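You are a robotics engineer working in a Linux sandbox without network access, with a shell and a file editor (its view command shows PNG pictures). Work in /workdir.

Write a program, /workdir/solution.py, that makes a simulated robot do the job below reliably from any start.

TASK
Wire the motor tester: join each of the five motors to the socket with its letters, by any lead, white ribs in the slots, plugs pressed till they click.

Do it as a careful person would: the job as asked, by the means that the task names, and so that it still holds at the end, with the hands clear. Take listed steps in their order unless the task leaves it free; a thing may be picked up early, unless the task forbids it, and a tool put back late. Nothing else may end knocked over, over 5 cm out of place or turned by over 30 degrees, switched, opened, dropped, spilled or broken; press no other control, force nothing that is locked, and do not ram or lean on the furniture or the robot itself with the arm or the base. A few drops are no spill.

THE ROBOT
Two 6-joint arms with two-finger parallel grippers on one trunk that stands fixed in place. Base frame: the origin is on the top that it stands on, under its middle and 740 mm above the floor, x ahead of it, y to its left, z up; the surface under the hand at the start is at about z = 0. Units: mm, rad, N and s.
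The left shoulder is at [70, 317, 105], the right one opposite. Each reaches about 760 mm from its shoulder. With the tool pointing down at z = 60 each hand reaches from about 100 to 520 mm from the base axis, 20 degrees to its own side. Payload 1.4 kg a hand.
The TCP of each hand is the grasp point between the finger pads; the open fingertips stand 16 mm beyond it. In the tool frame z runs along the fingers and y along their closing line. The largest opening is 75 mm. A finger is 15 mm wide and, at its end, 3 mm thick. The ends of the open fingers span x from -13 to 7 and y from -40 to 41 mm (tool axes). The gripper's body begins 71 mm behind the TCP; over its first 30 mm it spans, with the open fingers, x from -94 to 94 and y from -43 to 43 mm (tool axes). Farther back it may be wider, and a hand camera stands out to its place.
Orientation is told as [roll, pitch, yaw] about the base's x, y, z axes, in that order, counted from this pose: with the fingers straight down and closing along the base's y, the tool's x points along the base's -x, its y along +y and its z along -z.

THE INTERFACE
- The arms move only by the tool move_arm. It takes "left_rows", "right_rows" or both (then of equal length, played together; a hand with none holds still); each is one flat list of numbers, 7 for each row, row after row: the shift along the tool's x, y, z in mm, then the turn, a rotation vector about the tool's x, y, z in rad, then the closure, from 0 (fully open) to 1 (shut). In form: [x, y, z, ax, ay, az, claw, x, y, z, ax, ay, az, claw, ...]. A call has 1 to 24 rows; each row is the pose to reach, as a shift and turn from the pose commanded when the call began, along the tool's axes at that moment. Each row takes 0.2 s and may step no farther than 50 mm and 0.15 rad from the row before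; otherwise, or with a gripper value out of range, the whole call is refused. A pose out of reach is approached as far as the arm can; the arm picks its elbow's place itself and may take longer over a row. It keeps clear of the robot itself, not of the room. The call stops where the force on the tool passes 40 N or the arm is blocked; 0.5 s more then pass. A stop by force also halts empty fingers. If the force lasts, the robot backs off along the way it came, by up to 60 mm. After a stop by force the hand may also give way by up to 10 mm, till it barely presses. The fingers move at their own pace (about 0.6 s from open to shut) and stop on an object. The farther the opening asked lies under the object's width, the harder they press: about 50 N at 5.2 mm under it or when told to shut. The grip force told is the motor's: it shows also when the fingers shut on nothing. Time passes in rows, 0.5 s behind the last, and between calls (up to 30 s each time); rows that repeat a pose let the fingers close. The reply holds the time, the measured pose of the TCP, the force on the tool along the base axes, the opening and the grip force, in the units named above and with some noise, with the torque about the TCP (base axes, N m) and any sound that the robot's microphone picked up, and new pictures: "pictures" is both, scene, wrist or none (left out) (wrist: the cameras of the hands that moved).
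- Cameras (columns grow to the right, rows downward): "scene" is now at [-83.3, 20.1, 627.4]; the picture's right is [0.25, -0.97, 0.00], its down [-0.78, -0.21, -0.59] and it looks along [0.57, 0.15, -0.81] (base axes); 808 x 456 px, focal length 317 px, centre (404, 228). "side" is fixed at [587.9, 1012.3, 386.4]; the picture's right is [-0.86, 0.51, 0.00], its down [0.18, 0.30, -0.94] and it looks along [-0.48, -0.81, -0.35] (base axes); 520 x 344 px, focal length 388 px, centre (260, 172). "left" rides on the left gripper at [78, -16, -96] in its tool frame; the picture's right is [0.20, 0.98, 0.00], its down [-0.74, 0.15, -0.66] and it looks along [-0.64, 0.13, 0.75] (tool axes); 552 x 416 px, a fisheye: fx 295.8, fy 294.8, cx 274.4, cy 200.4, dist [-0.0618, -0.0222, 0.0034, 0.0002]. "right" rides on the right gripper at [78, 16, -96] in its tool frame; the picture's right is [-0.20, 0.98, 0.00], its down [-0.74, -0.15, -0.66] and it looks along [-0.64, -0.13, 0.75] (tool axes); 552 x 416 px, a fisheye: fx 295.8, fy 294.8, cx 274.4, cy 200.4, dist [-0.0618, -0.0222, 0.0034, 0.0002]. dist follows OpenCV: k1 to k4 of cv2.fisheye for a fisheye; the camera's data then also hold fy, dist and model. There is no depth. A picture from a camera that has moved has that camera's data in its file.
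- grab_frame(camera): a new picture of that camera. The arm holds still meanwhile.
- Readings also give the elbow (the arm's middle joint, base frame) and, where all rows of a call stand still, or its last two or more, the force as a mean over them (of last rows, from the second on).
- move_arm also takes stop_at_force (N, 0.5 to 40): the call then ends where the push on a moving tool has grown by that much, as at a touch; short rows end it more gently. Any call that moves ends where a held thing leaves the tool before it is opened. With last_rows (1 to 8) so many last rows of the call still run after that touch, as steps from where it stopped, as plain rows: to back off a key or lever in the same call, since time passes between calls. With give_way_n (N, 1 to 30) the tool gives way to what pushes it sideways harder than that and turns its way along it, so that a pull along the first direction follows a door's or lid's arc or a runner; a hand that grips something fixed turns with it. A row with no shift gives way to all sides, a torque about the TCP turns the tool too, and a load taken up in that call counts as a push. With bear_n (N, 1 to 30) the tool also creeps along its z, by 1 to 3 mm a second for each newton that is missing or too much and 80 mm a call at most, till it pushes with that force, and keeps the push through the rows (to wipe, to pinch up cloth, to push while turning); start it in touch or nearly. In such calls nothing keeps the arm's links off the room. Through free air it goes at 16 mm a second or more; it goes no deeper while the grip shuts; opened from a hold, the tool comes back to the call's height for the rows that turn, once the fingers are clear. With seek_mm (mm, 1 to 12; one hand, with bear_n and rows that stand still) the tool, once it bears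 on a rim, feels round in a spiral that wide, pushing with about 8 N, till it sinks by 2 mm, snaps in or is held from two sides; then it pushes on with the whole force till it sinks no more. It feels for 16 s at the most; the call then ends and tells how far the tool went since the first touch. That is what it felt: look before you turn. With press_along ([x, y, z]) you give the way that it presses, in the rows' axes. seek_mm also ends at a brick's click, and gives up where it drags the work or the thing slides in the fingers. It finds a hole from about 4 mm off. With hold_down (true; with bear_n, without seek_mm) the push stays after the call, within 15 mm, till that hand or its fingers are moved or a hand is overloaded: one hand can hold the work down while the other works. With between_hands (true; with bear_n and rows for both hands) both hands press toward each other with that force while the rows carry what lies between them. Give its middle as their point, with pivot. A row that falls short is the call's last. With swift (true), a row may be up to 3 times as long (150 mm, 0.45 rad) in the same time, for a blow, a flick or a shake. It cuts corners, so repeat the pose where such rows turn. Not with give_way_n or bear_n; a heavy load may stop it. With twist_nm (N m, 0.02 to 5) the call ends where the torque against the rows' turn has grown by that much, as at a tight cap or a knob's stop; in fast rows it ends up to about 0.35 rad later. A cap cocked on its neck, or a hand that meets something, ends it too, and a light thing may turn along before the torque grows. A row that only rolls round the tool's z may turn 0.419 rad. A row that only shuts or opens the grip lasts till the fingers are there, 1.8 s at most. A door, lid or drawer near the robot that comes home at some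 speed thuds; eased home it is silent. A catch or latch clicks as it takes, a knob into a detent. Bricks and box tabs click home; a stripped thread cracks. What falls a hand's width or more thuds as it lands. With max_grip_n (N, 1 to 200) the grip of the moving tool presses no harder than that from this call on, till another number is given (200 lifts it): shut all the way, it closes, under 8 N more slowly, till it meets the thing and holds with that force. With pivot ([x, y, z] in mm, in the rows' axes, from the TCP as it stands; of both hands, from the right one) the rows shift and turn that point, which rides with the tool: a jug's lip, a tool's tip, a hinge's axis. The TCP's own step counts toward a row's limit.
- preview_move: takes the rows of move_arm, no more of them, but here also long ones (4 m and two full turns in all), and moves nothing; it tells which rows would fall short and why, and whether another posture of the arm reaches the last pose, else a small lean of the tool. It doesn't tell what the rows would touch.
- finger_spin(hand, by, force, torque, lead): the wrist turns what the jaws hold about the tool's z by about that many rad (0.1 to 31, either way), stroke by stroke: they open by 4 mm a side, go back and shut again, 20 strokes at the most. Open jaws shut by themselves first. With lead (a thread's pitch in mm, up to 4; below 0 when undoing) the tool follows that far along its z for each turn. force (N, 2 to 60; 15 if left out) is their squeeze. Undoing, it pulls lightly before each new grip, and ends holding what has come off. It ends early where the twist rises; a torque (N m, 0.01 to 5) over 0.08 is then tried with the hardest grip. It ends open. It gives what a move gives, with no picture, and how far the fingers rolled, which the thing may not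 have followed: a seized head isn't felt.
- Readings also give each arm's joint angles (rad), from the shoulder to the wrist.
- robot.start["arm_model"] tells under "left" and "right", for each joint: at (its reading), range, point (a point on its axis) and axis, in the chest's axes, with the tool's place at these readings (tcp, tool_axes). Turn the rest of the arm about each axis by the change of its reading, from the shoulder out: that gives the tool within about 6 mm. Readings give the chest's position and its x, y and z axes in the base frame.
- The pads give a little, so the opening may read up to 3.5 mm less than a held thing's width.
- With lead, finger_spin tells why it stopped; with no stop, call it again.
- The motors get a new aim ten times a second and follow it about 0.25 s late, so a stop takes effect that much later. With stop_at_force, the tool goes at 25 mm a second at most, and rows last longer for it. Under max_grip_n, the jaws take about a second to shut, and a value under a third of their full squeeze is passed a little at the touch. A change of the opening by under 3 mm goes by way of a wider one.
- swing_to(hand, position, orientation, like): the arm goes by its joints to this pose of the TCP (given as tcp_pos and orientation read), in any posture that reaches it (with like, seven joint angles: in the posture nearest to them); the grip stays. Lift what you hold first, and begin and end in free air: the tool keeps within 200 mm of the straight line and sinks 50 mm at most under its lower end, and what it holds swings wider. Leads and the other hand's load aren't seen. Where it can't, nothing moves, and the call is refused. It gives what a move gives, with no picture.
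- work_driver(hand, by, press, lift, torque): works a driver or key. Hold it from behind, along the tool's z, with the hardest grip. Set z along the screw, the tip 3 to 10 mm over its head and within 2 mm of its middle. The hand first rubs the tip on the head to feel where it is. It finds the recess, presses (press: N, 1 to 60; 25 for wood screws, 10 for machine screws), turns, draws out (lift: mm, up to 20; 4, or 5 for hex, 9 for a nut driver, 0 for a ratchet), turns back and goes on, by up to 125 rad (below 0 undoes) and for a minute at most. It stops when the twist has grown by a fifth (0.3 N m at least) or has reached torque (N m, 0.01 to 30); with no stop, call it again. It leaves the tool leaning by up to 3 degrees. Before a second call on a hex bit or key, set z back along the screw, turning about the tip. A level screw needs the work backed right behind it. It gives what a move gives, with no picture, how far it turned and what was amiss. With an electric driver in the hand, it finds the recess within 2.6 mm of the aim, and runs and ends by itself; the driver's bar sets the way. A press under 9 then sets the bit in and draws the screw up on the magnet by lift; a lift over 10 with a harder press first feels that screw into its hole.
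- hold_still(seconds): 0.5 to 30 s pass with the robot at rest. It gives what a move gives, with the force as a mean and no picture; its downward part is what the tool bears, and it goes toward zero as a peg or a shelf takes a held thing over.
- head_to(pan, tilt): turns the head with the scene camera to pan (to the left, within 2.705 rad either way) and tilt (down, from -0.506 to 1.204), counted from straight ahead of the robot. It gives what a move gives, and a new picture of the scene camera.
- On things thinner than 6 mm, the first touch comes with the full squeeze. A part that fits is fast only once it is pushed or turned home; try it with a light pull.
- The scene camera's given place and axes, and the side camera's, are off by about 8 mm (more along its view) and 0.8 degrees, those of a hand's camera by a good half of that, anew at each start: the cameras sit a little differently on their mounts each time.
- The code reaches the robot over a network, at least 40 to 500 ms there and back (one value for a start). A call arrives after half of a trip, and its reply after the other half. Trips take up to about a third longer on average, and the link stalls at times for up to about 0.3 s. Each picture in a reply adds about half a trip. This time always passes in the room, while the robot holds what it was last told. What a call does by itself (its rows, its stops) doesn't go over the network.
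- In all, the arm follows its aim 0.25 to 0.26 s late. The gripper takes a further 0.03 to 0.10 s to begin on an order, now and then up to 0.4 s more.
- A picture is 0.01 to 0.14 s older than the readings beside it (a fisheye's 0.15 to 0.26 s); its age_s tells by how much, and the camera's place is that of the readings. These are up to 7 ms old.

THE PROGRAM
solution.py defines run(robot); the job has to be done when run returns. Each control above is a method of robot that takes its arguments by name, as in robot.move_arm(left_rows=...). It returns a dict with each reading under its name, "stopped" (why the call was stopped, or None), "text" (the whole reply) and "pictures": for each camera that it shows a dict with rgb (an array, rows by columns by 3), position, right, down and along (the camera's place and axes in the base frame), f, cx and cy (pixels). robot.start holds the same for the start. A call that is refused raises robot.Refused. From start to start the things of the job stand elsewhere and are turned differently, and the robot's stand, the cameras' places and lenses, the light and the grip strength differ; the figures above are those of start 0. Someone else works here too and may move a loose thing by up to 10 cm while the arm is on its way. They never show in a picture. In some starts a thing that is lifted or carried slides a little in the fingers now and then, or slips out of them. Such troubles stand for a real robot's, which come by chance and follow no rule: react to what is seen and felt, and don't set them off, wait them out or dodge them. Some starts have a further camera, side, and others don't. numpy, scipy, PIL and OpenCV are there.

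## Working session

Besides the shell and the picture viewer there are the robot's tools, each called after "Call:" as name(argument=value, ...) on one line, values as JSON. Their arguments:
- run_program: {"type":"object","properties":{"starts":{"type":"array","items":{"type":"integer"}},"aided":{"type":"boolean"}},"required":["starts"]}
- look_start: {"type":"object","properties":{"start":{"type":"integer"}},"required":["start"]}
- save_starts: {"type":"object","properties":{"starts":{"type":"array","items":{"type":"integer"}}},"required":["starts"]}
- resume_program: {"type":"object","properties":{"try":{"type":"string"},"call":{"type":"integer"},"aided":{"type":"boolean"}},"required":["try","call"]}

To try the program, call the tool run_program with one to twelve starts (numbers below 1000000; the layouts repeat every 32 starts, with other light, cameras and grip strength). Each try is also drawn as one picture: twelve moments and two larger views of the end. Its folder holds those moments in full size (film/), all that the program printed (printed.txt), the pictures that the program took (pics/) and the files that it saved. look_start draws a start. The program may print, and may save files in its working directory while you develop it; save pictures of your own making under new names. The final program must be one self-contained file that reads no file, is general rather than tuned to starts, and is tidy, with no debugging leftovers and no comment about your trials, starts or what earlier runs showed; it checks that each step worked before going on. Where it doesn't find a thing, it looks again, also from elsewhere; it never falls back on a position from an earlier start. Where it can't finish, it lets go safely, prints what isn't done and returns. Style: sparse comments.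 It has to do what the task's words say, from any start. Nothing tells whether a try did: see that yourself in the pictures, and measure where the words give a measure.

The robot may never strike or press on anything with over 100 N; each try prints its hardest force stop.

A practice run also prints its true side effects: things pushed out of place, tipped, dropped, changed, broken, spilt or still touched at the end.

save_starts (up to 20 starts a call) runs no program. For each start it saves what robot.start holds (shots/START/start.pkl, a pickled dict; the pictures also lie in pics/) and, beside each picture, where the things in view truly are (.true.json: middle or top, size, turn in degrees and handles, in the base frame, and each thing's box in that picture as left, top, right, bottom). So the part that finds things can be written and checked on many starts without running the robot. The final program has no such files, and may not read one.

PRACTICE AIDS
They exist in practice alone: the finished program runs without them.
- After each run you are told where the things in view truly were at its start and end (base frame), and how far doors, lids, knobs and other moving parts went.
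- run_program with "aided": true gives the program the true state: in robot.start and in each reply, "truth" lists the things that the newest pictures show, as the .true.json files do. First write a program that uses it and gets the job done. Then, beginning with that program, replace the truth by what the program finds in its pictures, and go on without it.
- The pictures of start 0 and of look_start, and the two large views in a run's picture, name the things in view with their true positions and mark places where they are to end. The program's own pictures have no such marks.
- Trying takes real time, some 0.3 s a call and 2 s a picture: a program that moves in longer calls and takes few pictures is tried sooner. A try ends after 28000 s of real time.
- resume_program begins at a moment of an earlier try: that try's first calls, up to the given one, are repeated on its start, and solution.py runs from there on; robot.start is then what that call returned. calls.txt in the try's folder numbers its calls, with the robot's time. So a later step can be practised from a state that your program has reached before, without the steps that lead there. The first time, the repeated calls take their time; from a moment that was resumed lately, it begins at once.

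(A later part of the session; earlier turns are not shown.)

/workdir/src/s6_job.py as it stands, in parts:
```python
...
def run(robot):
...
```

```bash
cd /workdir; for s in 0 34; do echo "### $s"; python3 lg2.py 028 $s | cut -c1-420; done
```

```text
### 0

== red m3 b1 1 [] t 30.0 call 9 | P[-112 223 8]n[.2 -1 .2]r[-0 .2 1].83<-111 224 6 y14 t90>#0 | P[-70 233 9]n[.1 -1 .2]r[-0 .2 1].83<-68 234 6 y14 t90>#1 | G0.53 s100r0 n.85 n.86 down[1 -0 1]s100<-68 234 6 y14 t90> H16,10s100 F6(T15,13) | piv[63 188]g2 first 5.55 [-.8 1.2 -5.2] T[6 -0 26] wall[-1 -2 3]0 t7> H-4,30s-4 F7(T-3,30) throw [-55 205 8] [-63.6 181.9 145] H-3,31s-5(T-2,29) m(-1.4,-0.2) m(-3.2,-1.3) m(0.1,-1.0
== red m3 b1 1 [m0] t 88.2 call 32 | P[-20 208 12]n[-.9 .4 .3]r[-.4 -.9 .2].85<-18 206 8 y170 t90>#11 | P[-18 206 9]n[-.9 .3 -0]r[.3 .9 -.1].78<-18 206 8 y170 t90>#12 | P[-19 206 9]n[-1 .3 .1]r[.3 1 -0].76<-18 206 8 y170 t90>#13 | G2.77 s100r1 n.84 !! the plug has moved to where it cannot be taken this way
== red m3 b1 1 [m0] t 121.1 call 40 | P[-20 208 12]n[-.9 .4 .2]r[-.4 -.9 .1].81<-17 206 8 y166 t89>#15 | P[-18 206 9]n[-.9 .3 -0]r[.3 .9 -.1].76<-17 206 8 y166 t89>#16 | P[-19 206 9]n[-.9 .3 0]r[.3 .9 -0].74<-17 206 8 y166 t89>#17 | G5.82 s-95r3 unusable n.80 n.81 down[2 -1 2]s-105<-17 206 8 y166 t89> H-22,8s-99r3 F6(T-21,6) !! the plug is held the wrong way lay [-100.8 212.1 19.6] [.9 -.4 .2]
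== red m3 b1 1 [m0] t 162.6 call 55 rise1/0.83 POP H-3,19s1(T-1,17) throw [-80 225 8] [-90.1 201.5 145] H-3,20s0(T-1,17) m(-1.7,-0.3) m(-0.5,-0.5) OK[2 1 -13] rise1/0.74
== red m3 b1 1 [m0] t 198.6 call 69 | P[-70 218 12]n[-.9 .5 .2]r[-.4 -.9 .3].75<-68 217 9 y163 t82>#27 | P[-68 218 10]n[-.9 .3 -.2]r[.2 .9 .3].71<-68 217 9 y163 t82>#28 | P[-68 217 9]n[-.9 .3 -.1]r[-.3 -1 -.1].68<-68 217 9 y163 t82>#29 | G0.85 s95r3 n.82 n.84 down[-0 0 1]s100<-68 217 9 y163 t82> H15,8s100r3 F6(T17,7) | piv[63 188]g2 first 4.99 [-.9 1.5 -3] T[4 0 23] wall[-0 -2 3]-89 t22> H-6,26s5r3 F5(T-7,29) m(0.5,0
== red m3 b1 1 [m0] t 305.3 call 106 | P[-36 238 10]n[-.1 -1 .1]r[1 -.1 .1].84<-35 238 9 y178 t90>#41 | P[-34 239 10]n[0 -1 -.1]r[.5 .1 -.8].88<-35 238 9 y178 t90>#42 | P[-34 238 9]n[-0 -1 -0]r[.5 0 -.9].88<-35 238 9 y178 t90>#43 | G6.02 s85r2 unusable n.89 n.90 down[-0 2 1]s100<-33 239 8 y179 t90> H17,10s100r2 F6(T16,13) !! the plug is held the wrong way lay [-10.8 308.3 19.7] [-.6 .8 -.2]
== red m3 b1 1 [m0] t 351.4 call 122 rise-0/0.84 POP H-4,20s-1(T-2,17) throw [-80 205 8] [-90.2 180.6 145] H-3,20s-1(T-1,17) m(0.5,0.7) OK[2 1 -13] rise-1/0.78
== red m3 b1 1 [m0] t 382.1 call 134 | P[-29 232 11]n[-.9 .2 .3]r[-.2 .1 -1].86<-30 233 13 y125 t106>#52 | P[-29 233 13]n[-.9 .2 .3]r[-.2 -.9 -.2].79<-30 233 13 y125 t106>#53 | P[-30 232 13]n[-.9 .1 .3]r[-.2 -1 -.2].75<-30 233 13 y125 t106>#54 | G2.38 s95r3 n.86 n.84 n.83 n.89 !! the plug has moved to where it cannot be taken this way
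== red m3 b1 1 [m0] t 420.7 call 145 | P[-29 213 11]n[-.8 -.6 .1]r[-.4 .4 -.8].90<-31 216 15 y130 t113>#59 | P[-31 216 15]n[-.8 -.4 .4]r[.1 -.7 -.7].74<-31 216 15 y130 t113>#60 | P[-31 216 15]n[-.8 -.4 .4]r[-.5 .3 -.8].76<-31 216 15 y130 t113>#61 | G7.1 s100r2 unusable n.84 n.86 down[0 0 1]s90<-30 213 14 y132 t111> stalled 19.4 !! the fingers closed to 19.4 mm
== red m3 b1 1 [m0] t 464.1 call 161 rise2/0.83 POP H-1,20s0(T-0,20) throw [-105 225 8] [-112.6 202.1 145] H-1,20s0(T0,19) m(-2.6,0.5) m(-1.0,-0.2) NO[-0 -5 -5] H1,18s0(T-1,20) m(-1.0,0.1) NO[1 -6 -3] H0,18s1(T-1,20) m(-3.9,1.1) m(0.2,0.9) NO[-1 9 -2] !! the plug does not click lay [43.5 294.1 34.1] [-.5 .8 .4]
== red m3 b1 1 [] t 532.5 call 187 | P[-12 198 9]n[-.3 -.9 .1]r[.9 -.3 -0].89<-11 198 7 y164 t90>#74 | P[42 294 10]n[-1 -.1 .1]r[-.1 1 -.1].68<36 292 16 y-147 t14>#75 | P[-12 198 9]n[-.3 -1 .1]r[1 -.3 -0].86<-11 198 7 y164 t90>#76 | P[-10 198 7]n[-.3 -1 -0]r[.3 -.1 -1].84<-11 198 7 y164 t90>#77 | G5.71 s90r2 unusable n.83 n.87 down[-0 0 1]s90<-10 198 6 y164 t90> H15,12s90r2 F6(T15,11) !! the plug is held the wrong wa
== red m3 b1 1 [] t 568.2 call 199 | P[56 320 13]n[-.9 .2 -.5]r[.3 1 -0].80<56 321 11 y-16 t101>#81 | P[56 320 11]n[-.9 .2 .3]r[.3 1 .1].75<56 321 11 y-16 t101>#82 | P[56 321 12]n[-1 .2 .2]r[.2 1 -.1].75<56 321 11 y-16 t101>#83 | G0.89 s100r1 n.84 !! the plug has moved to where it cannot be taken this way
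== yellow m2 b4 -1 [] t 595.2 call 206 | P[-150 -137 7]n[-.1 1 .1]r[0 -.1 1].94<-150 -138 6 y-179 t90>#85 | P[-194 -138 7]n[-0 1 .1]r[0 -.1 1].91<-194 -138 6 y-179 t90>#86 | G0.42 s95r0 n.94 n.96 down[1 -1 1]s90<-150 -138 6 y-179 t90> H17,11s90 F6(T17,11) | piv[63 -188]g6 first 5.199999999999999 [-1.7 -.4 -5.7] T[6 -0 26] wall[-1 3 1]-180 t3> H-0,28s-2 F6(T0,27) throw [-80 -225 8] [-87.7 -202.4 145] H-0,28s-3(T1,27) 
== yellow m2 b4 -1 [m4] t 651.5 call 228 | P[-33 -216 10]n[-1 -.3 .1]r[.3 -.9 .1].78<-32 -215 8 y12 t89>#96 | P[-33 -216 8]n[-1 -.3 0]r[.3 -1 -0].84<-32 -215 8 y12 t89>#97 | G2.39 s100r3 n.90 n.89 down[0 0 1]s100<-32 -215 8 y12 t89> H17,8s100r3 F8(T17,11) | piv[63 -190]g2 first 6.6 [.1 1.1 -2.8] T[3 1 27] wall[1 2 1]-90 t18> H-3,26s2r3 F4(T-5,29) m(-0.0,5.2) m(-0.8,0.9) OK[-0 1 -8] rise2/0.76
== yellow m2 b4 -1 [m4 b4] t 706.3 call 248 rise2/0.85 POP H-1,18s2(T1,15) m(-0.8,-1.0) OK[2 0 -13] rise0/0.78
== blue m1 b0 1 [] t 733.8 call 259 | P[30 238 6]n[-.2 -1 0]r[0 0 1].91<30 238 6 y-11 t90>#111 | P[-6 249 6]n[-.2 -1 -0]r[-0 -0 1].92<-6 249 6 y-10 t90>#112 | G0.46 s90r0 n.89 n.92 down[0 1 1]s90<30 238 6 y-11 t90> H17,12s90 F6(T17,12) | piv[63 187]g2 first 5.27 [-.9 -1 -.3] T[5 0 27] wall[-0 -2 3]0 t7> H-2,29s-2 F7(T-2,29) throw [-55 205 8] [-62.9 181.4 145] H-2,30s-3(T-1,29) m(-1.2,-1.0) m(-0.7,-0.5) OK[4 0 -12] ri
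== blue m1 b0 1 [m0] t 789.4 call 280 | P[-8 195 18]n[-.4 -.3 -.9]r[.9 -.1 -.3].74<-3 191 9 y-94 t89>#121 | P[-2 192 9]n[-1 .1 0]r[0 .5 .9].91<-3 191 9 y-94 t89>#122 | G1.32 s90r0 n.95 n.96 down[1 1 4]s95<-3 191 9 y-94 t89> H20,14s95 F5(T21,14) | piv[63 189]g2 first 4.779999999999999 [-2.8 .6 -2.7] T[18 5 -20] wall[-3 -2 1]0 t4> H-1,33s1 F6(T1,30) m(4.5,0.4) m(-0.4,-0.2) OK[4 0 -13] rise2/0.83
== blue m1 b0 1 [m0 b0] t 847.2 call 302 rise1/0.82 POP H2,19s1(T2,21) m(-4.4,-0.3) m(-2.1,0.4) m(-0.4,-0.9) OK[0 0 -9] rise-1/0.72
== green m0 b2 1 [] t 877.1 call 315 | P[87 219 6]n[0 -1 0]r[0 0 1].92<87 219 6 y2 t90>#138 | P[132 224 7]n[.1 -1 0]r[.1 0 1].88<133 223 6 y5 t90>#139 | G0.35 s90r0 n.88 n.91 down[-1 -0 0]s90<133 223 6 y5 t90> H16,11s90 F6(T17,11) | piv[63 187]g2 first 5.27 [-2 -1.9 -.2] T[4 -0 25] wall[-1 -2 2]0 t8> H-3,28s-2 F7(T-3,28) throw [-55 205 8] [-63.6 182.1 145] H-3,28s-3(T-2,27) m(-2.1,-0.5) m(-2.4,-2.3) m(0.4,1.0) OK[2 0
== green m0 b2 1 [m0] t 934.8 call 337 | P[28 183 11]n[-1 .3 .1]r[.3 .7 .7].92<27 184 13 y-110 t82>#149 !! the plug is out of reach
== green m0 b2 1 [m0] t 943.7 call 340 | P[28 184 12]n[-.9 .1 -.3]r[-.1 .8 .6].91<27 184 13 y-110 t82>#150 | G6.51 s-90r2 unusable n.91 n.98 !! the plug has moved to where it cannot be taken this way
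== green m0 b2 1 [m0] t 962.2 call 346 rise1/0.85 POP H-2,19s-1(T-1,18) throw [-55 225 8] [-63.5 201.6 145] H-2,19s-1(T0,17) m(-1.0,-0.2) OK[2 0 -12] rise2/0.81
== green m0 b2 1 [m0] t 997.0 call 359 END seated 5 t 1001.6
### 34

== red m3 b1 1 [] t 18.2 call 6 | P[-71 220 8]n[-.5 -.8 .1]r[-0 .1 1].82<-72 221 6 y-29 t90>#0 | P[-110 240 9]n[-.5 -.9 .2]r[.1 .2 1].83<-110 242 6 y-29 t90>#1 | G0.92 s95r0 n.85 n.87 down[0 0 0]s90<-72 221 6 y-29 t90> H15,12s90 F6(T17,12) | piv[63 186]g2 first 5.4799999999999995 [.5 .9 -1.5] T[7 -1 25] wall[-1 0 2]0 t8> H-3,29s-4 F8(T-1,29) throw [-80 225 8] [-87.6 203.5 145] H-2,29s-1(T-1,27) m(-3.0,-1.5) m(1.9,1.8
== red m3 b1 1 [m0] t 70.8 call 27 | P[-47 245 12]n[-.8 .5 .2]r[.5 .8 -.2].81<-45 242 8 y153 t86>#11 | P[-46 243 9]n[-.9 .5 -.1]r[.5 .9 -.1].72<-45 242 8 y153 t86>#12 | P[-46 242 9]n[-.9 .5 -.1]r[.5 .9 -.2].73<-45 242 8 y153 t86>#13 | G0.83 s95r1 n.83 n.87 down[-1 0 1]s100<-45 242 8 y153 t86> H17,8s100r1 F4(T18,7) | piv[63 190]g2 first 4.01 [-2.5 1.7 -2.8] T[5 -1 25] wall[-4 -1 1]-89 t22> H-4,26s12r1 F4(T-5,30) m(-0.
== red m3 b1 1 [m0 b1] t 131.0 call 49 rise2/0.84 POP H-2,20s1(T-1,20) m(1.3,-0.5) m(-0.6,0.6) OK[2 0 -14] rise2/0.79
== yellow m2 b4 -1 [] t 159.8 call 61 | P[-134 -190 8]n[-.4 .9 .1]r[.1 -0 1].91<-136 -189 6 y-154 t90>#27 | P[-174 -209 8]n[-.4 .9 .1]r[.1 -.1 1].91<-175 -208 6 y-154 t90>#28 | G0.47 s95r0 n.95 n.96 down[1 0 1]s90<-136 -189 6 y-154 t90> H17,12s90 F8(T18,12) | piv[63 -187]g2 first 6.39 [-5 1.3 -4.4] T[3 4 26] wall[-3 0 -2]-180 t7> H-2,29s-1 F6(T1,30) throw [-80 -225 8] [-88.3 -202.2 145] H-2,29s-4(T0,28) m(-0.2,-3.0) 
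== yellow m2 b4 -1 [m4] t 215.1 call 82 | P[-45 -193 10]n[-1 -.2 .1]r[.2 -1 -0].83<-43 -191 8 y-18 t90>#37 | G3.77 s90r3 n.75 !! the plug has moved to where it cannot be taken this way
== yellow m2 b4 -1 [m4] t 227.6 call 86 | P[-37 -186 8]n[-1 -0 -0]r[0 -.5 .8].95<-37 -186 10 y-89 t89>#39 | G6.81 s-95r2 unusable n.92 n.92 down[-1 0 1]s-85<-37 -186 10 y-89 t89> H-16,12s-87r2 F6(T-15,12) !! the plug is held the wrong way lay [-103.5 -220.4 17.8] [1 0 -0]
== yellow m2 b4 -1 [m4] t 261.0 call 99 rise1/0.87 POP H1,18s-1(T1,18) throw [-80 -205 8] [-85.9 -182.3 145] H1,18s-2(T2,19) m(-0.1,-4.4) m(-1.3,4.5) m(4.4,0.5) OK[2 1 -15] rise-5/0.78
== yellow m2 b4 -1 [m4] t 303.8 call 117 | P[-96 -213 8]n[-1 -.2 0]r[.2 -1 .1].86<-96 -213 9 y9 t82>#50 | P[-96 -213 9]n[-1 -.1 -.2]r[.1 -1 0].87<-96 -213 9 y9 t82>#51 | P[-96 -213 8]n[-1 -.2 -.2]r[.1 -1 0].85<-96 -213 9 y9 t82>#52 | G0.61 s80r3 n.90 n.89 down[-0 0 -2]s80<-96 -213 9 y9 t82> H15,9s80r3 F7(T17,10) | piv[63 -187]g2 first 5.6899999999999995 [-4.3 -1.5 -4.3] T[3 3 23] wall[22 -12 -8]-90 t22> H-2,22s7r3 F8
== yellow m2 b4 -1 [m4 b4] t 377.1 call 141 rise0/0.83 POP H0,21s-1(T1,18) m(-1.4,-2.1) m(-2.1,1.2) m(-0.6,0.6) OK[3 1 -14] rise1/0.79
== blue m1 b0 1 [] t 409.1 call 156 | P[-21 280 5]n[-.5 -.9 0]r[0 0 1].92<-22 280 6 y-28 t90>#68 | P[20 264 6]n[-.3 -1 -0]r[-0 -0 1].85<20 264 6 y-20 t90>#69 | G0.21 s80r0 n.88 n.90 down[-1 1 -0]s80<20 264 6 y-20 t90> H16,13s80 F7(T17,13) | piv[63 185]g2 first 6.109999999999999 [-.7 -1.7 -1.6] T[4 -2 27] wall[-2 -1 -1]0 t9> H-3,27s-2 F5(T-2,28) throw [-80 225 8] [-89.1 202 145] H-3,27s-3(T-4,28) m(-2.8,0.8) m(-0.5,0.
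== blue m1 b0 1 [m0] t 462.7 call 175 | P[-42 234 12]n[-.8 .6 .2]r[.5 .8 -.2].85<-41 233 9 y154 t85>#78 | P[-42 234 10]n[-.9 .5 -.1]r[.5 .9 -.1].77<-41 233 9 y154 t85>#79 | P[-43 233 11]n[-.9 .5 -.1]r[.5 .9 -.1].75<-41 233 9 y154 t85>#80 | G0.96 s100r1 n.86 n.92 down[-2 0 1]s100<-41 233 9 y154 t85> H16,8s100r1 F7(T16,8) | piv[63 190]g2 first 5.8999999999999995 [-.3 2 -2.3] T[6 -2 25] wall[-2 -1 2]-87 t17> H-5,27s4r1 
== blue m1 b0 1 [m0 b0] t 527.8 call 199 rise2/0.80 POP H-3,19s0(T-1,17) m(-0.4,-1.3) m(-0.2,0.1) NO[-2 -2 -7] H-3,19s1(T-2,17) m(2.2,-0.6) m(-0.9,-0.8) NO[1 -6 -8] H-3,20s0(T-2,18) m(-2.6,-0.1) m(-0.2,-0.2) NO[-0 -0 -8] !! the plug does not click lay [1.8 275.8 36.1] [-.4 .9 .4]
== blue m1 b0 1 [b0] t 593.1 call 224 | P[-18 261 9]n[-.9 -.4 -0]r[-.3 .8 -.6].91<-18 259 10 y113 t90>#101 | P[-17 259 8]n[-.9 -.4 -0]r[-.3 .7 -.6].89<-18 259 10 y113 t90>#102 | P[-18 260 8]n[-.9 -.4 -0]r[-.3 .8 -.6].89<-18 259 10 y113 t90>#103 | G1.52 s90r1 n.87 n.90 down[-0 -0 0]s100<-18 259 10 y113 t90> H16,12s100r1 F8(T17,15) | piv[63 187]g2 first 6.25 [.2 -.9 -2.5] T[3 -1 28] wall[-1 -2 2]-90 t18> H-5,31s8r1 F4(
== green m0 b2 1 [] t 666.0 call 250 | P[139 243 6]n[-.3 -.9 -.1]r[0 -.1 1].92<141 241 6 y-22 t90>#115 | P[179 227 6]n[-.4 -.9 -0]r[0 -0 1].89<181 225 6 y-22 t90>#116 | G0.85 s90r0 n.91 n.90 down[0 -1 -1]s90<181 225 6 y-22 t90> H16,10s90 F5(T16,11) | piv[63 188]g2 first 4.779999999999999 [-1.2 -.2 -3.5] T[4 -0 25] wall[-2 -2 0]0 t11> H-2,27s-1 F6(T-3,27) throw [-80 225 8] [-88.5 201.5 145] H-2,27s-2(T-2,27) m(-2.1,0.
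== green m0 b2 1 [m0] t 722.7 call 271 | P[-25 221 10]n[-.9 .4 .1]r[.4 .9 .1].86<-24 219 8 y160 t88>#126 | P[-23 219 7]n[-.9 .4 0]r[.4 .9 0].87<-24 219 8 y160 t88>#127 | P[-24 219 8]n[-.9 .4 0]r[.4 .9 0].88<-24 219 8 y160 t88>#128 | G5.96 s-105r3 unusable n.87 n.85 down[-2 -3 1]s-105<-24 219 8 y160 t88> H-18,6s-100r3 F7(T-19,5) !! the plug is held the wrong way lay [-84.6 253 17.2] [.9 -.4 .2]
== green m0 b2 1 [m0] t 768.3 call 286 | P[-93 244 10]n[-1 .3 .1]r[.3 .4 .9].90<-94 242 9 y-102 t90>#132 | G1.61 s95r0 n.90 n.92 down[-1 1 0]s100<-94 242 9 y-102 t90> H18,10s100 F7(T16,13) | piv[63 189]g2 first 6.109999999999999 [-2.2 -1.3 -2.9] T[15 6 -20] wall[-4 -2 -0]1 t9> H-4,30s-4 F6(T-2,28) m(-1.8,-1.4) m(-0.2,1.3) m(1.6,1.0) OK[0 1 -13] rise3/0.84
== orange m4 b3 -1 [] t 825.8 call 308 | P[19 -234 7]n[-.4 .9 0]r[0 -0 1].93<19 -232 6 y-156 t90>#142 | P[-17 -252 6]n[-.4 .9 0]r[0 -0 1].93<-17 -251 6 y-160 t90>#143 | G0.35 s90r0 n.86 n.00#145 !! the plug is not where it was
== orange m4 b3 -1 [] t 840.3 call 313 | P[18 -234 6]n[-.4 .9 0]r[0 0 1].92<19 -232 6 y-156 t90>#146 | P[-18 -252 6]n[-.3 .9 0]r[0 -0 1].94<-17 -251 6 y-160 t90>#147 | G0.47 s90r0 n.95 n.97 down[0 -1 2]s90<19 -232 6 y-156 t90> H18,13s90 F8(T64,35) | piv[63 -188]g2 POP short 55.648991341687335 stopped in row 15 (left hand): the held thing left the tool; the commanded pose is now the measured one [61.2 -164.4 60.4] !! 
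== orange m4 b3 -1 [] t 873.8 call 326 rise2/0.69 rise6/0.70 rise-0/0.63 rise2/0.79 rise5/0.70 rise0/0.00#156 rise2/0.76 rise2/0.71 rise4/0.72 rise0/0.00#160 rise0/0.74
== red m3 b1 1 [b1] t 882.9 call 329 rise0/0.86 POP H-2,18s0(T-0,16) throw [-80 -225 8] [-88.7 -202.2 145] H-2,19s1(T2,16) m(0.7,0.0) OK[0 -1 -15] rise-4/0.79
== red m3 b1 1 [m4] t 913.4 call 341 | P[75 9 70]n[.5 -.3 -.8]r[.8 .4 .4].64<71 5 68 y101 t33>#167 | P[68 6 68]n[.1 -.4 -.9]r[1 .2 -0].59<71 5 68 y101 t33>#168 | P[70 5 68]n[.3 -.4 -.9]r[1 .2 .2].66<71 5 68 y101 t33>#169 | G8.01 s-10r2 unusable n.61#170 n.65#171 down[-6 -4 13]s-25<70 7 68 y101 t35> !! something is in the way of the hand
== red m3 b1 1 [m4] t 945.2 call 352 | P[68 20 68]n[.5 0 -.8]r[.4 -.9 .2].71<66 17 68 y90 t25>#172 | P[63 19 69]n[.2 -.2 -1]r[.3 -.9 .2].62<66 17 68 y90 t25>#173 | G4.1 s-20r3 n.57#174 n.62#175 down[8 -2 6]s0<74 14 68 y80 t33> !! something is in the way of the hand
== red m3 b1 1 [m4] t 974.4 call 362 rise1/0.83 POP H1,19s1(T2,20) throw [-80 -205 8] [-86.1 -181.4 145] H1,19s-2(T2,20) m(-1.1,1.6) m(-3.9,2.6) m(1.4,-0.7) OK[3 1 -14] rise5/0.80
== red m3 b1 1 [m4] t 1013.6 call 379 END seated 7 t 1017.9
```

```bash
cd /workdir && cat > lg3.py <<'EOF'
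import sys,re,subprocess
for s in sys.argv[2:]:
    print('###',s)
    for l in subprocess.run(['python3','lg2.py',sys.argv[1],s],capture_output=True,text=True).stdout.split('\n'):
        if not l: continue
        Ps=re.findall(r' \| P\[[^|]*?(<[^>]*>)?#\d+',l); n=len(Ps)
        l=re.sub(r' \| P\[[^|#]*#\d+','',l); l=re.sub(r' first \S+ \[[^\]]*\]( T\[[^\]]*\])?','',l); l=re.sub(r'piv\[[^\]]*\]','piv',l)
        l=re.sub(r' throw \[(\S+ \S+) 8\] \[[^\]]*\]',r' thr[\1]',l); l=re.sub(r' m\([^)]*\)',' m',l); l=l.replace(' m m m',' mmm').replace(' m m',' mm')
        l=re.sub(r'== (\w)\w+ \S+ \S+ \S+ (\[[^\]]*\]) t (\d+)\S* call (\d+)',r'\1\2 t\3 c\4 '+f'P{n}'+(Ps[-1] if Ps and ' down' not in l else ''),l)
        l=l.replace('the plug ','').replace('has moved to where it cannot be taken this way','MOVED').replace('; the commanded pose is now the measured one','').replace(' |','')
        print(l[:420])
EOF
python3 lg3.py 028 35 37 38
```

```text
### 35
b[] t16 c6 P2 G0.58 s95r0 n.91 n.94 down[-0 0 2]s90<-76 216 6 y-4 t90> H17,13s90 F8(T17,12) pivg2 wall[0 -3 -1]0 t9> H-3,30s-1 F4(T-4,32) thr[-80 205] H-3,31s-1(T-3,31) m NO[-4 -1 -4] H-4,31s-3(T-4,31) mm OK[3 0 -11] rise5/0.82
b[m0] t78 c31 P3 G2.66 s90r1 n.87 n.88 down[3 3 16]s95<-32 206 10 y-104 t90> !! something is in the way of the hand
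b[m0] t116 c43 P1 G6.42 s-90r3 unusable n.80 n.83 down[0 -0 -1]s-80<-32 207 9 y-104 t90> H-15,10s-79r3 F7(T-15,10) !! is held the wrong way lay [-4.4 314.6 17.4] [.9 -.3 -.2]
b[m0] t148 c54 P0 rise3/0.83 POP H-1,20s2(T0,19) thr[-55 225] H-1,20s2(T0,18) mmm OK[2 -0 -13] rise1/0.78
b[m0] t184 c69 P3<-39 192 9 y-102 t90> !! is out of reach
b[m0] t206 c75 P3 G8.11 s-95r3 unusable n.83 n.83 down[0 1 0]s-90<-39 192 9 y-102 t90> H-19,16s-86r3 F6(T-19,15) !! is held the wrong way lay [-139.7 222.3 23.1] [1 .1 -.1]
b[m0] t249 c90 P0 rise2/0.85 POP H-1,19s1(T-1,18) thr[-80 225] H-0,19s2(T1,18) mmm OK[1 0 -11] rise0/0.80
b[m0] t286 c106 P1<-48 204 10 y-105 t90> G2.69 s100r1 n.87 !! MOVED
b[m0] t299 c110 P1<-48 204 10 y-105 t90> G2.8 s100r1 n.85 !! MOVED
b[m0] t311 c114 P0 rise0/0.87 POP H-3,19s0(T-1,17) thr[-55 205] H-3,20s0(T-2,17) mmm OK[2 1 -13] rise-1/0.78
b[m0] t342 c128 P1<-48 203 10 y-105 t90> G2.81 s100r1 n.83 n.90 !! MOVED
b[m0] t356 c133 P1<-47 203 10 y-104 t90> G2.64 s100r1 n.85 n.90 !! MOVED
b[m0] t370 c138 P0 rise-1/0.85 POP H-2,19s0(T-1,16) thr[-105 205] H-3,19s-1(T0,16) mmm OK[3 1 -13] rise0/0.82
b[m0] t402 c152 P1 G1.43 s90r0 n.93 n.95 down[-1 1 1]s90<-95 207 9 y-79 t89> H15,13s90 F5(T16,12) pivg-18 wall[1 -1 1]0 t12> H-10,29s-19 F5(T-10,28) H-10,29s-20 m0.67(T-10,28)#73 mmm OK[1 1 -15] rise-2/0.74
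b[m0 b1] t457 c175 P0 rise-0/0.84 POP H-0,19s0(T1,18) mm OK[2 1 -12] rise1/0.78
y[] t484 c187 P2 G0.5 s95r0 n.95 n.98 down[-0 0 1]s90<-142 -227 6 y172 t90> H17,11s90 F7(T17,11) pivg2 wall[3 1 0]180 t9> H-3,28s-2 F5(T-2,29) thr[-80 -225] H-3,29s-2(T-2,28) mm OK[2 -0 -11] rise2/0.76
y[m4] t536 c207 P1<0 -227 8 y-5 t90> G2.83 s100r3 n.93 !! MOVED
y[m4] t548 c211 P1 G6.96 s-105r1 unusable n.83 n.83 down[-2 0 1]s-105<-2 -223 10 y-70 t90> H-18,9s-98r1 F8(T-19,7) !! is held the wrong way lay [-83.4 -258.8 19.6] [1 .1 .1]
y[m4] t579 c224 P0 rise-1/0.86 POP H-1,19s0(T-0,17) thr[-80 -205] H-1,19s0(T0,17) m OK[1 -0 -13] rise-0/0.80
y[m4] t612 c237 P3 G6.47 s-110r1 unusable n.88 n.89 down[-1 1 2]s-110<-29 -208 8 y12 t88> H-16,5s-109r1 F20(T-18,5) !! is held the wrong way lay [-26.8 -297.2 18.4] [.9 .2 .3]
y[m4] t656 c252 P1<-43 -292 10 y-60 t90> !! is out of reach
y[m4] t670 c256 P0 rise-1/0.85 POP H-2,20s-1(T-1,20) thr[-55 -225] H-2,20s-1(T-1,19) m OK[1 -0 -12] rise-0/0.80
y[m4] t698 c268 P1<-36 -196 10 y-77 t89> !! is out of reach
y[m4] t706 c271 P1<-36 -196 10 y-77 t89> !! is out of reach
y[m4] t713 c274 P0 rise0/0.84 POP H-2,20s1(T-2,19) thr[-105 -225] H-3,20s0(T-1,18) mm OK[1 -0 -12] rise-0/0.81
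y[m4] t744 c287 P3 G1.02 s100r3 n.90 n.89 down[2 -2 1]s100<-61 -215 9 y15 t83> H18,7s100r3 F4(T20,7) pivg2 + wall[-2 2 -0]-90 t17> H-3,26s4r3 F5(T-6,31) mmm OK[-2 2 -7] rise5/0.77
y[m4 b4] t808 c312 P0 rise0/0.88 POP H-1,18s-1(T-0,17) mmm NO[-1 0 -6] H-1,19s-1(T-0,17) mm OK[2 -0 -13] rise0/0.79
r[] t849 c330 P2 G0.71 s95r0 n.85 n.87 down[-0 -1 -0]s90<-77 274 6 y6 t90> H15,11s90 F7(T15,11) pivg2 wall[0 -2 -0]0 t12> H-4,28s-1 F5(T-4,28) thr[-80 225] H-4,29s-1(T-4,27) mmm OK[2 0 -12] rise-0/0.76
r[m0] t901 c350 P3<-7 217 8 y-136 t90> G2.21 s100r1 n.84 n.87 !! MOVED
r[m0] t936 c359 P2<-7 217 8 y-128 t90> G2.24 s100r1 n.85 !! MOVED
r[m0] t954 c364 P0 rise1/0.84 POP H-0,18s1(T-1,18) thr[-80 205] H-1,18s-1(T0,18) mmm OK[1 0 -12] rise0/0.80
r[m0] t986 c379 P2<-41 192 8 y173 t88> END seated 5 t 1001.9
### 37
b[] t17 c6 P2 G0.14 s75r0 n.89 n.90 down[-1 1 4]s65<-24 229 6 y2 t90> H13,18s65 F3(T11,19) pivg2 wall[-2 -2 -1]0 t17> H-3,28s2 F6(T-6,30) thr[-55 225] H-2,28s0(T-4,30) mmm OK[-1 -1 -10] rise0/0.79
b[m0] t73 c29 P3 G2.18 s100r1 n.90 n.91 down[-0 0 2]s100<-6 220 8 y-144 t90> H17,8s100r1 F6(T16,11) pivg2 wall[-1 -2 2]-90 t18> H-3,27s3r1 F6(T-6,31) mmm OK[-0 1 -7] rise4/0.78
b[m0 b1] t143 c55 P0 rise1/0.85 POP H-4,19s2(T-1,16) m OK[3 0 -14] rise3/0.81
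o[] t169 c66 P2 G0.3 s85r0 n.95 n.95 down[2 -0 3]s80<13 -226 6 y-177 t90> H16,16s80 F7(T15,16) pivg2 wall[-3 2 0]-180 t10> H-2,30s-1 F5(T-5,30) thr[-80 -225] H-2,30s-4(T-2,30) mmm NO[19 -1 -16] H2,30s5(T5,25) m NO[-17 10 -33] H4,29s23(T7,25) m NO[-1 2 -12] !! does not click lay [-68.5 -211 35] [-.7 -.6 .4]
o[] t256 c99 P4 G1.78 s85r0 n.94 n.94 down[-0 0 2]s85<-39 -238 10 y-63 t72> H18,10s85 F7(T19,9) pivg2 wall[-0 -1 2]180 t1> H4,25s-5 F6(T3,24) thr[-80 -205] H4,25s-6(T5,24) m OK[3 -0 -12] rise2/0.71
o[m4] t312 c121 P3 G2.25 s40r0 n.87 n.86 down[-0 -1 -1]s35<11 -184 17 y-53 t26> H7,16s36 F7(T6,18) pivg2 wall[-1 1 -3]-179 t15> H-1,20s0 F7(T-3,22) mm OK[0 1 -9] rise2/0.78
o[m4 b4] t379 c144 P0 rise4/0.81 POP H-0,20s-3(T-0,19) mm OK[1 1 -11] rise2/0.78
r[] t405 c157 P2 G0.64 s95r0 n.84 n.86 down[0 0 2]s95<-125 240 6 y32 t90> H16,11s95 F7(T15,14) pivg2 wall[0 -2 1]0 t6> H-3,30s-5 F5(T-2,28) thr[-80 225] H-2,30s-6(T-1,29) mm OK[4 0 -12] rise2/0.74
r[m0] t458 c178 P3<0 220 8 y-141 t90> G1.96 s100r1 n.84 n.87 !! MOVED
r[m0] t492 c187 P2<0 220 8 y159 t90> G2.21 s100r1 n.83 n.87 !! MOVED
r[m0] t512 c193 P0 rise0/0.79 POP H-0,20s0(T-0,18) thr[-80 205] H-2,20s0(T0,17) m OK[2 1 -14] rise0/0.71
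r[m0] t543 c207 P3 G6.22 s-95r3 unusable n.81 n.84 down[-0 -2 1]s-90<-42 191 8 y172 t88> stalled 18.4 H-19,18s-85r3 F4(T-19,16) !! is held the wrong way lay [-99.5 220.1 24.2] [1 -0 -.1]
r[m0] t589 c224 P1 G7.44 s-105r2 unusable n.86 n.84 down[1 0 2]s-85<-86 208 10 y-92 t90> H-17,14s-82r2 F7(T-16,14) !! is held the wrong way lay [-61.3 278.2 18.5] [1 -.1 -.1]
r[m0] t628 c238 P0 rise0/0.81 POP H-2,18s1(T1,17) thr[-55 225] H-2,18s1(T1,17) mmm NO[-2 -1 -5] H-2,18s0(T-1,17) mm OK[0 -0 -9] rise4/0.79
r[m0] t676 c258 P3<-19 209 8 y162 t88> G2.74 s95r1 n.85 !! MOVED
r[m0] t708 c266 P3<-19 209 8 y162 t88> G2.73 s90r1 n.84 !! MOVED
r[m0] t739 c274 P0 rise1/0.82 POP H-0,19s1(T1,18) thr[-105 225] H-0,18s1(T1,17) mm OK[1 -1 -11] rise-1/0.74
r[m0] t770 c288 P3 G0.75 s90r1 n.85 n.90 down[-0 -0 2]s100<-74 216 9 y164 t81> H14,9s100r1 F7(T17,8) pivg2 wall[-0 -2 4]-90 t19> H-7,28s3r1 F7(T-7,30) mmm OK[-1 2 -9] rise4/0.76
r[m0 b0] t842 c314 P0 rise2/0.83 POP H-2,18s2(T-0,16) mm NO[-2 -4 -7] H1,14s1(T-1,16) mmm OK[0 0 -10] rise2/0.78
g[] t882 c332 P2 G0.42 s90r0 n.91 n.97 down[-0 -0 2]s95<119 255 6 y-10 t90> H17,12s95 F7(T17,13) pivg2 wall[1 -2 -1]0 t10> H-3,30s-2 F5(T-3,30) thr[-80 225] H-3,30s0(T-2,30) mmm OK[2 -0 -11] rise2/0.87
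g[m0] t938 c354 P3<2 212 8 y-125 t90> G2.33 s100r1 n.92 n.93 !! MOVED
g[m0] t973 c363 P3 G2.26 s100r1 n.93 n.92 down[1 2 5]s100<3 212 8 y-127 t90> H17,8s100r1 F7(T16,12) pivg2 wall[-1 6 1]-90 t30> H-5,27s-1r1 F7(T-0,28) m OK[-2 1 -11] rise3/0.84
y[] t1040 c387 P0 END seated 8 t 1047.3
### 38
r[] t17 c6 P2 G0.79 s95r0 n.86 n.88 down[-1 -1 1]s90<-96 224 6 y-18 t90> H14,12s90 F6(T15,11) pivg2 wall[0 -2 0]0 t7> H-4,29s-6 F7(T-3,28) thr[-80 225] H-4,29s-8(T-3,28) m OK[3 1 -13] rise-1/0.78
r[m0] t66 c26 P3 G2.5 s90r1 n.88 n.87 down[3 4 1]s90<-22 221 8 y-148 t90> H17,9s90r1 F6(T18,10) pivg2 wall[-0 -2 2]-90 t16> H-5,25s-2r1 F4(T-4,31) mm OK[-1 -0 -5] rise4/0.82
r[m0 b1] t135 c51 P0 rise0/0.87 POP H-3,20s1(T-0,17) mm NO[-1 -0 -6] H-3,20s1(T-1,17) mmm OK[3 1 -14] rise2/0.82
y[] t178 c69 P2 G0.5 s95r0 n.94 n.97 down[0 0 0]s90<-127 -235 6 y-165 t90> H16,11s90 F6(T15,11) pivg2 wall[5 3 1]180 t8> H-4,28s-3 F7(T-3,26) thr[-80 -225] H-4,28s-6(T-2,25) mmm OK[4 1 -14] rise1/0.74
y[m4] t232 c89 P3 G2.49 s100r3 n.90 n.89 down[2 -0 1]s100<-24 -223 8 y17 t89> H18,7s100r3 F8(T17,10) pivg2 wall[3 2 1]-90 t18> H-2,26s8r3 F4(T-4,30) mm OK[-1 1 -8] rise2/0.75
y[m4 b4] t293 c112 P0 rise2/0.86 POP H-1,19s-1(T0,17) mmm OK[2 0 -14] rise-0/0.82
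b[] t323 c125 P2 G0.57 s90r0 n.88 n.90 down[1 0 0]s90<20 239 6 y-9 t90> H17,12s90 F6(T16,12) pivg2 wall[-0 -2 4]0 t5> H-2,29s-4 F6(T-2,28) thr[-80 225] H-2,29s-5(T-0,28) m OK[2 1 -13] rise-0/0.77
b[m0] t373 c143 P3<-27 220 8 y159 t88> G2.22 s100r1 n.90 n.87 !! MOVED
b[m0] t407 c152 P3<-27 220 8 y159 t88> G2.67 s85r1 n.91 !! MOVED
b[m0] t439 c160 P0 rise-0/0.82 POP H-1,19s-1(T-1,18) thr[-80 205] H-1,19s0(T0,17) m OK[0 1 -12] rise-0/0.76
b[m0] t468 c173 P3 G4.08 s100r1 n.90 n.92 down[-12 -2 19]s95<-42 197 8 y170 t88> !! something is in the way of the hand
b[m0] t504 c185 P2<-42 196 8 y-142 t88> G3.84 s100r1 n.90 !! MOVED
b[m0] t521 c190 P0 rise1/0.88 POP H-0,19s1(T-1,18) thr[-55 225] H-0,19s1(T0,18) m OK[1 1 -12] rise2/0.86
b[m0] t551 c203 P3<-15 210 8 y162 t88> G2.68 s90r1 n.91 n.93 !! MOVED
b[m0] t584 c212 P3 G6.11 s-85r3 unusable n.86 n.83 down[1 0 -1]s-85<-16 209 9 y-114 t89> H-17,9s-81r3 m0.57 F7(T-16,8)#105 !! is held the wrong way lay [-102.3 214.9 17.3] [1 -.2 -.2]
b[m0] t622 c225 P0 rise-1/0.85 POP H-0,18s-1(T1,18) thr[-105 225] H-0,18s-2(T1,18) mm OK[1 1 -12] rise0/0.77
b[m0] t659 c240 P3 G1.42 s100r1 n.92 n.94 down[-0 0 1]s100<-51 217 8 y162 t86> H16,7s100r1 F8(T17,8) pivg2 wall[-1 -2 0]-88 t24> H-6,26s9r1 F4(T-7,30) mmm OK[-0 -0 -8] rise2/0.82
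b[m0 b0] t727 c264 P0 rise1/0.85 POP H-0,21s0(T2,20) mm OK[3 1 -14] rise2/0.83
g[] t756 c278 P2<122 241 6 y-12 t90> G1.23 s100r0 n.91 !! MOVED
g[] t768 c281 P2<122 241 6 y-12 t90> G0.92 s95r0 n.92 !! MOVED
g[] t781 c284 P2<122 241 6 y-12 t90> G1.39 s100r0 n.91 !! MOVED
g[] t795 c287 P2<122 241 6 y-12 t90> G1.28 s100r0 n.92 !! MOVED
g[] t809 c290 P2<122 241 6 y-12 t90> G1.36 s100r0 n.91 !! MOVED
g[] t822 c293 P2<122 241 6 y-12 t90> G1.33 s100r0 n.90 !! MOVED
g[] t835 c296 P2<122 241 6 y-12 t90> G1.3 s100r0 n.91 !! MOVED
g[] t848 c299 P2<122 241 6 y-12 t90> G1.38 s100r0 n.92 !! MOVED
g[] t862 c302 P2<122 241 6 y-12 t90> G1.3 s100r0 n.92 !! MOVED
o[] t878 c306 P2 G0.01 s65r0 n.94 n.95 down[-0 -1 1]s70<66 -261 6 y153 t90> H15,18s70 F4(T12,17) pivg2 wall[-1 3 1]180 t10> H-3,29s0 F5(T-4,29) thr[-80 -225] H-2,29s0(T-2,29) mmm OK[1 1 -12] rise1/0.79
o[m4] t937 c330 P3<-18 -216 8 y16 t89> G2.63 s95r3 n.78 n.82 !! MOVED
o[m4] t964 c337 P1<-21 -208 10 y-74 t89> !! is out of reach
o[m4] t971 c340 P0 rise0/0.84 POP H0,19s1(T0,18) thr[-80 -205] H-1,20s0(T1,18) mmm NO[-1 1 -5] H-1,19s-3(T-0,18) mm OK[2 0 -12] rise1/0.80
o[m4] t1015 c359 P0 END seated 7 t 1020.1
```

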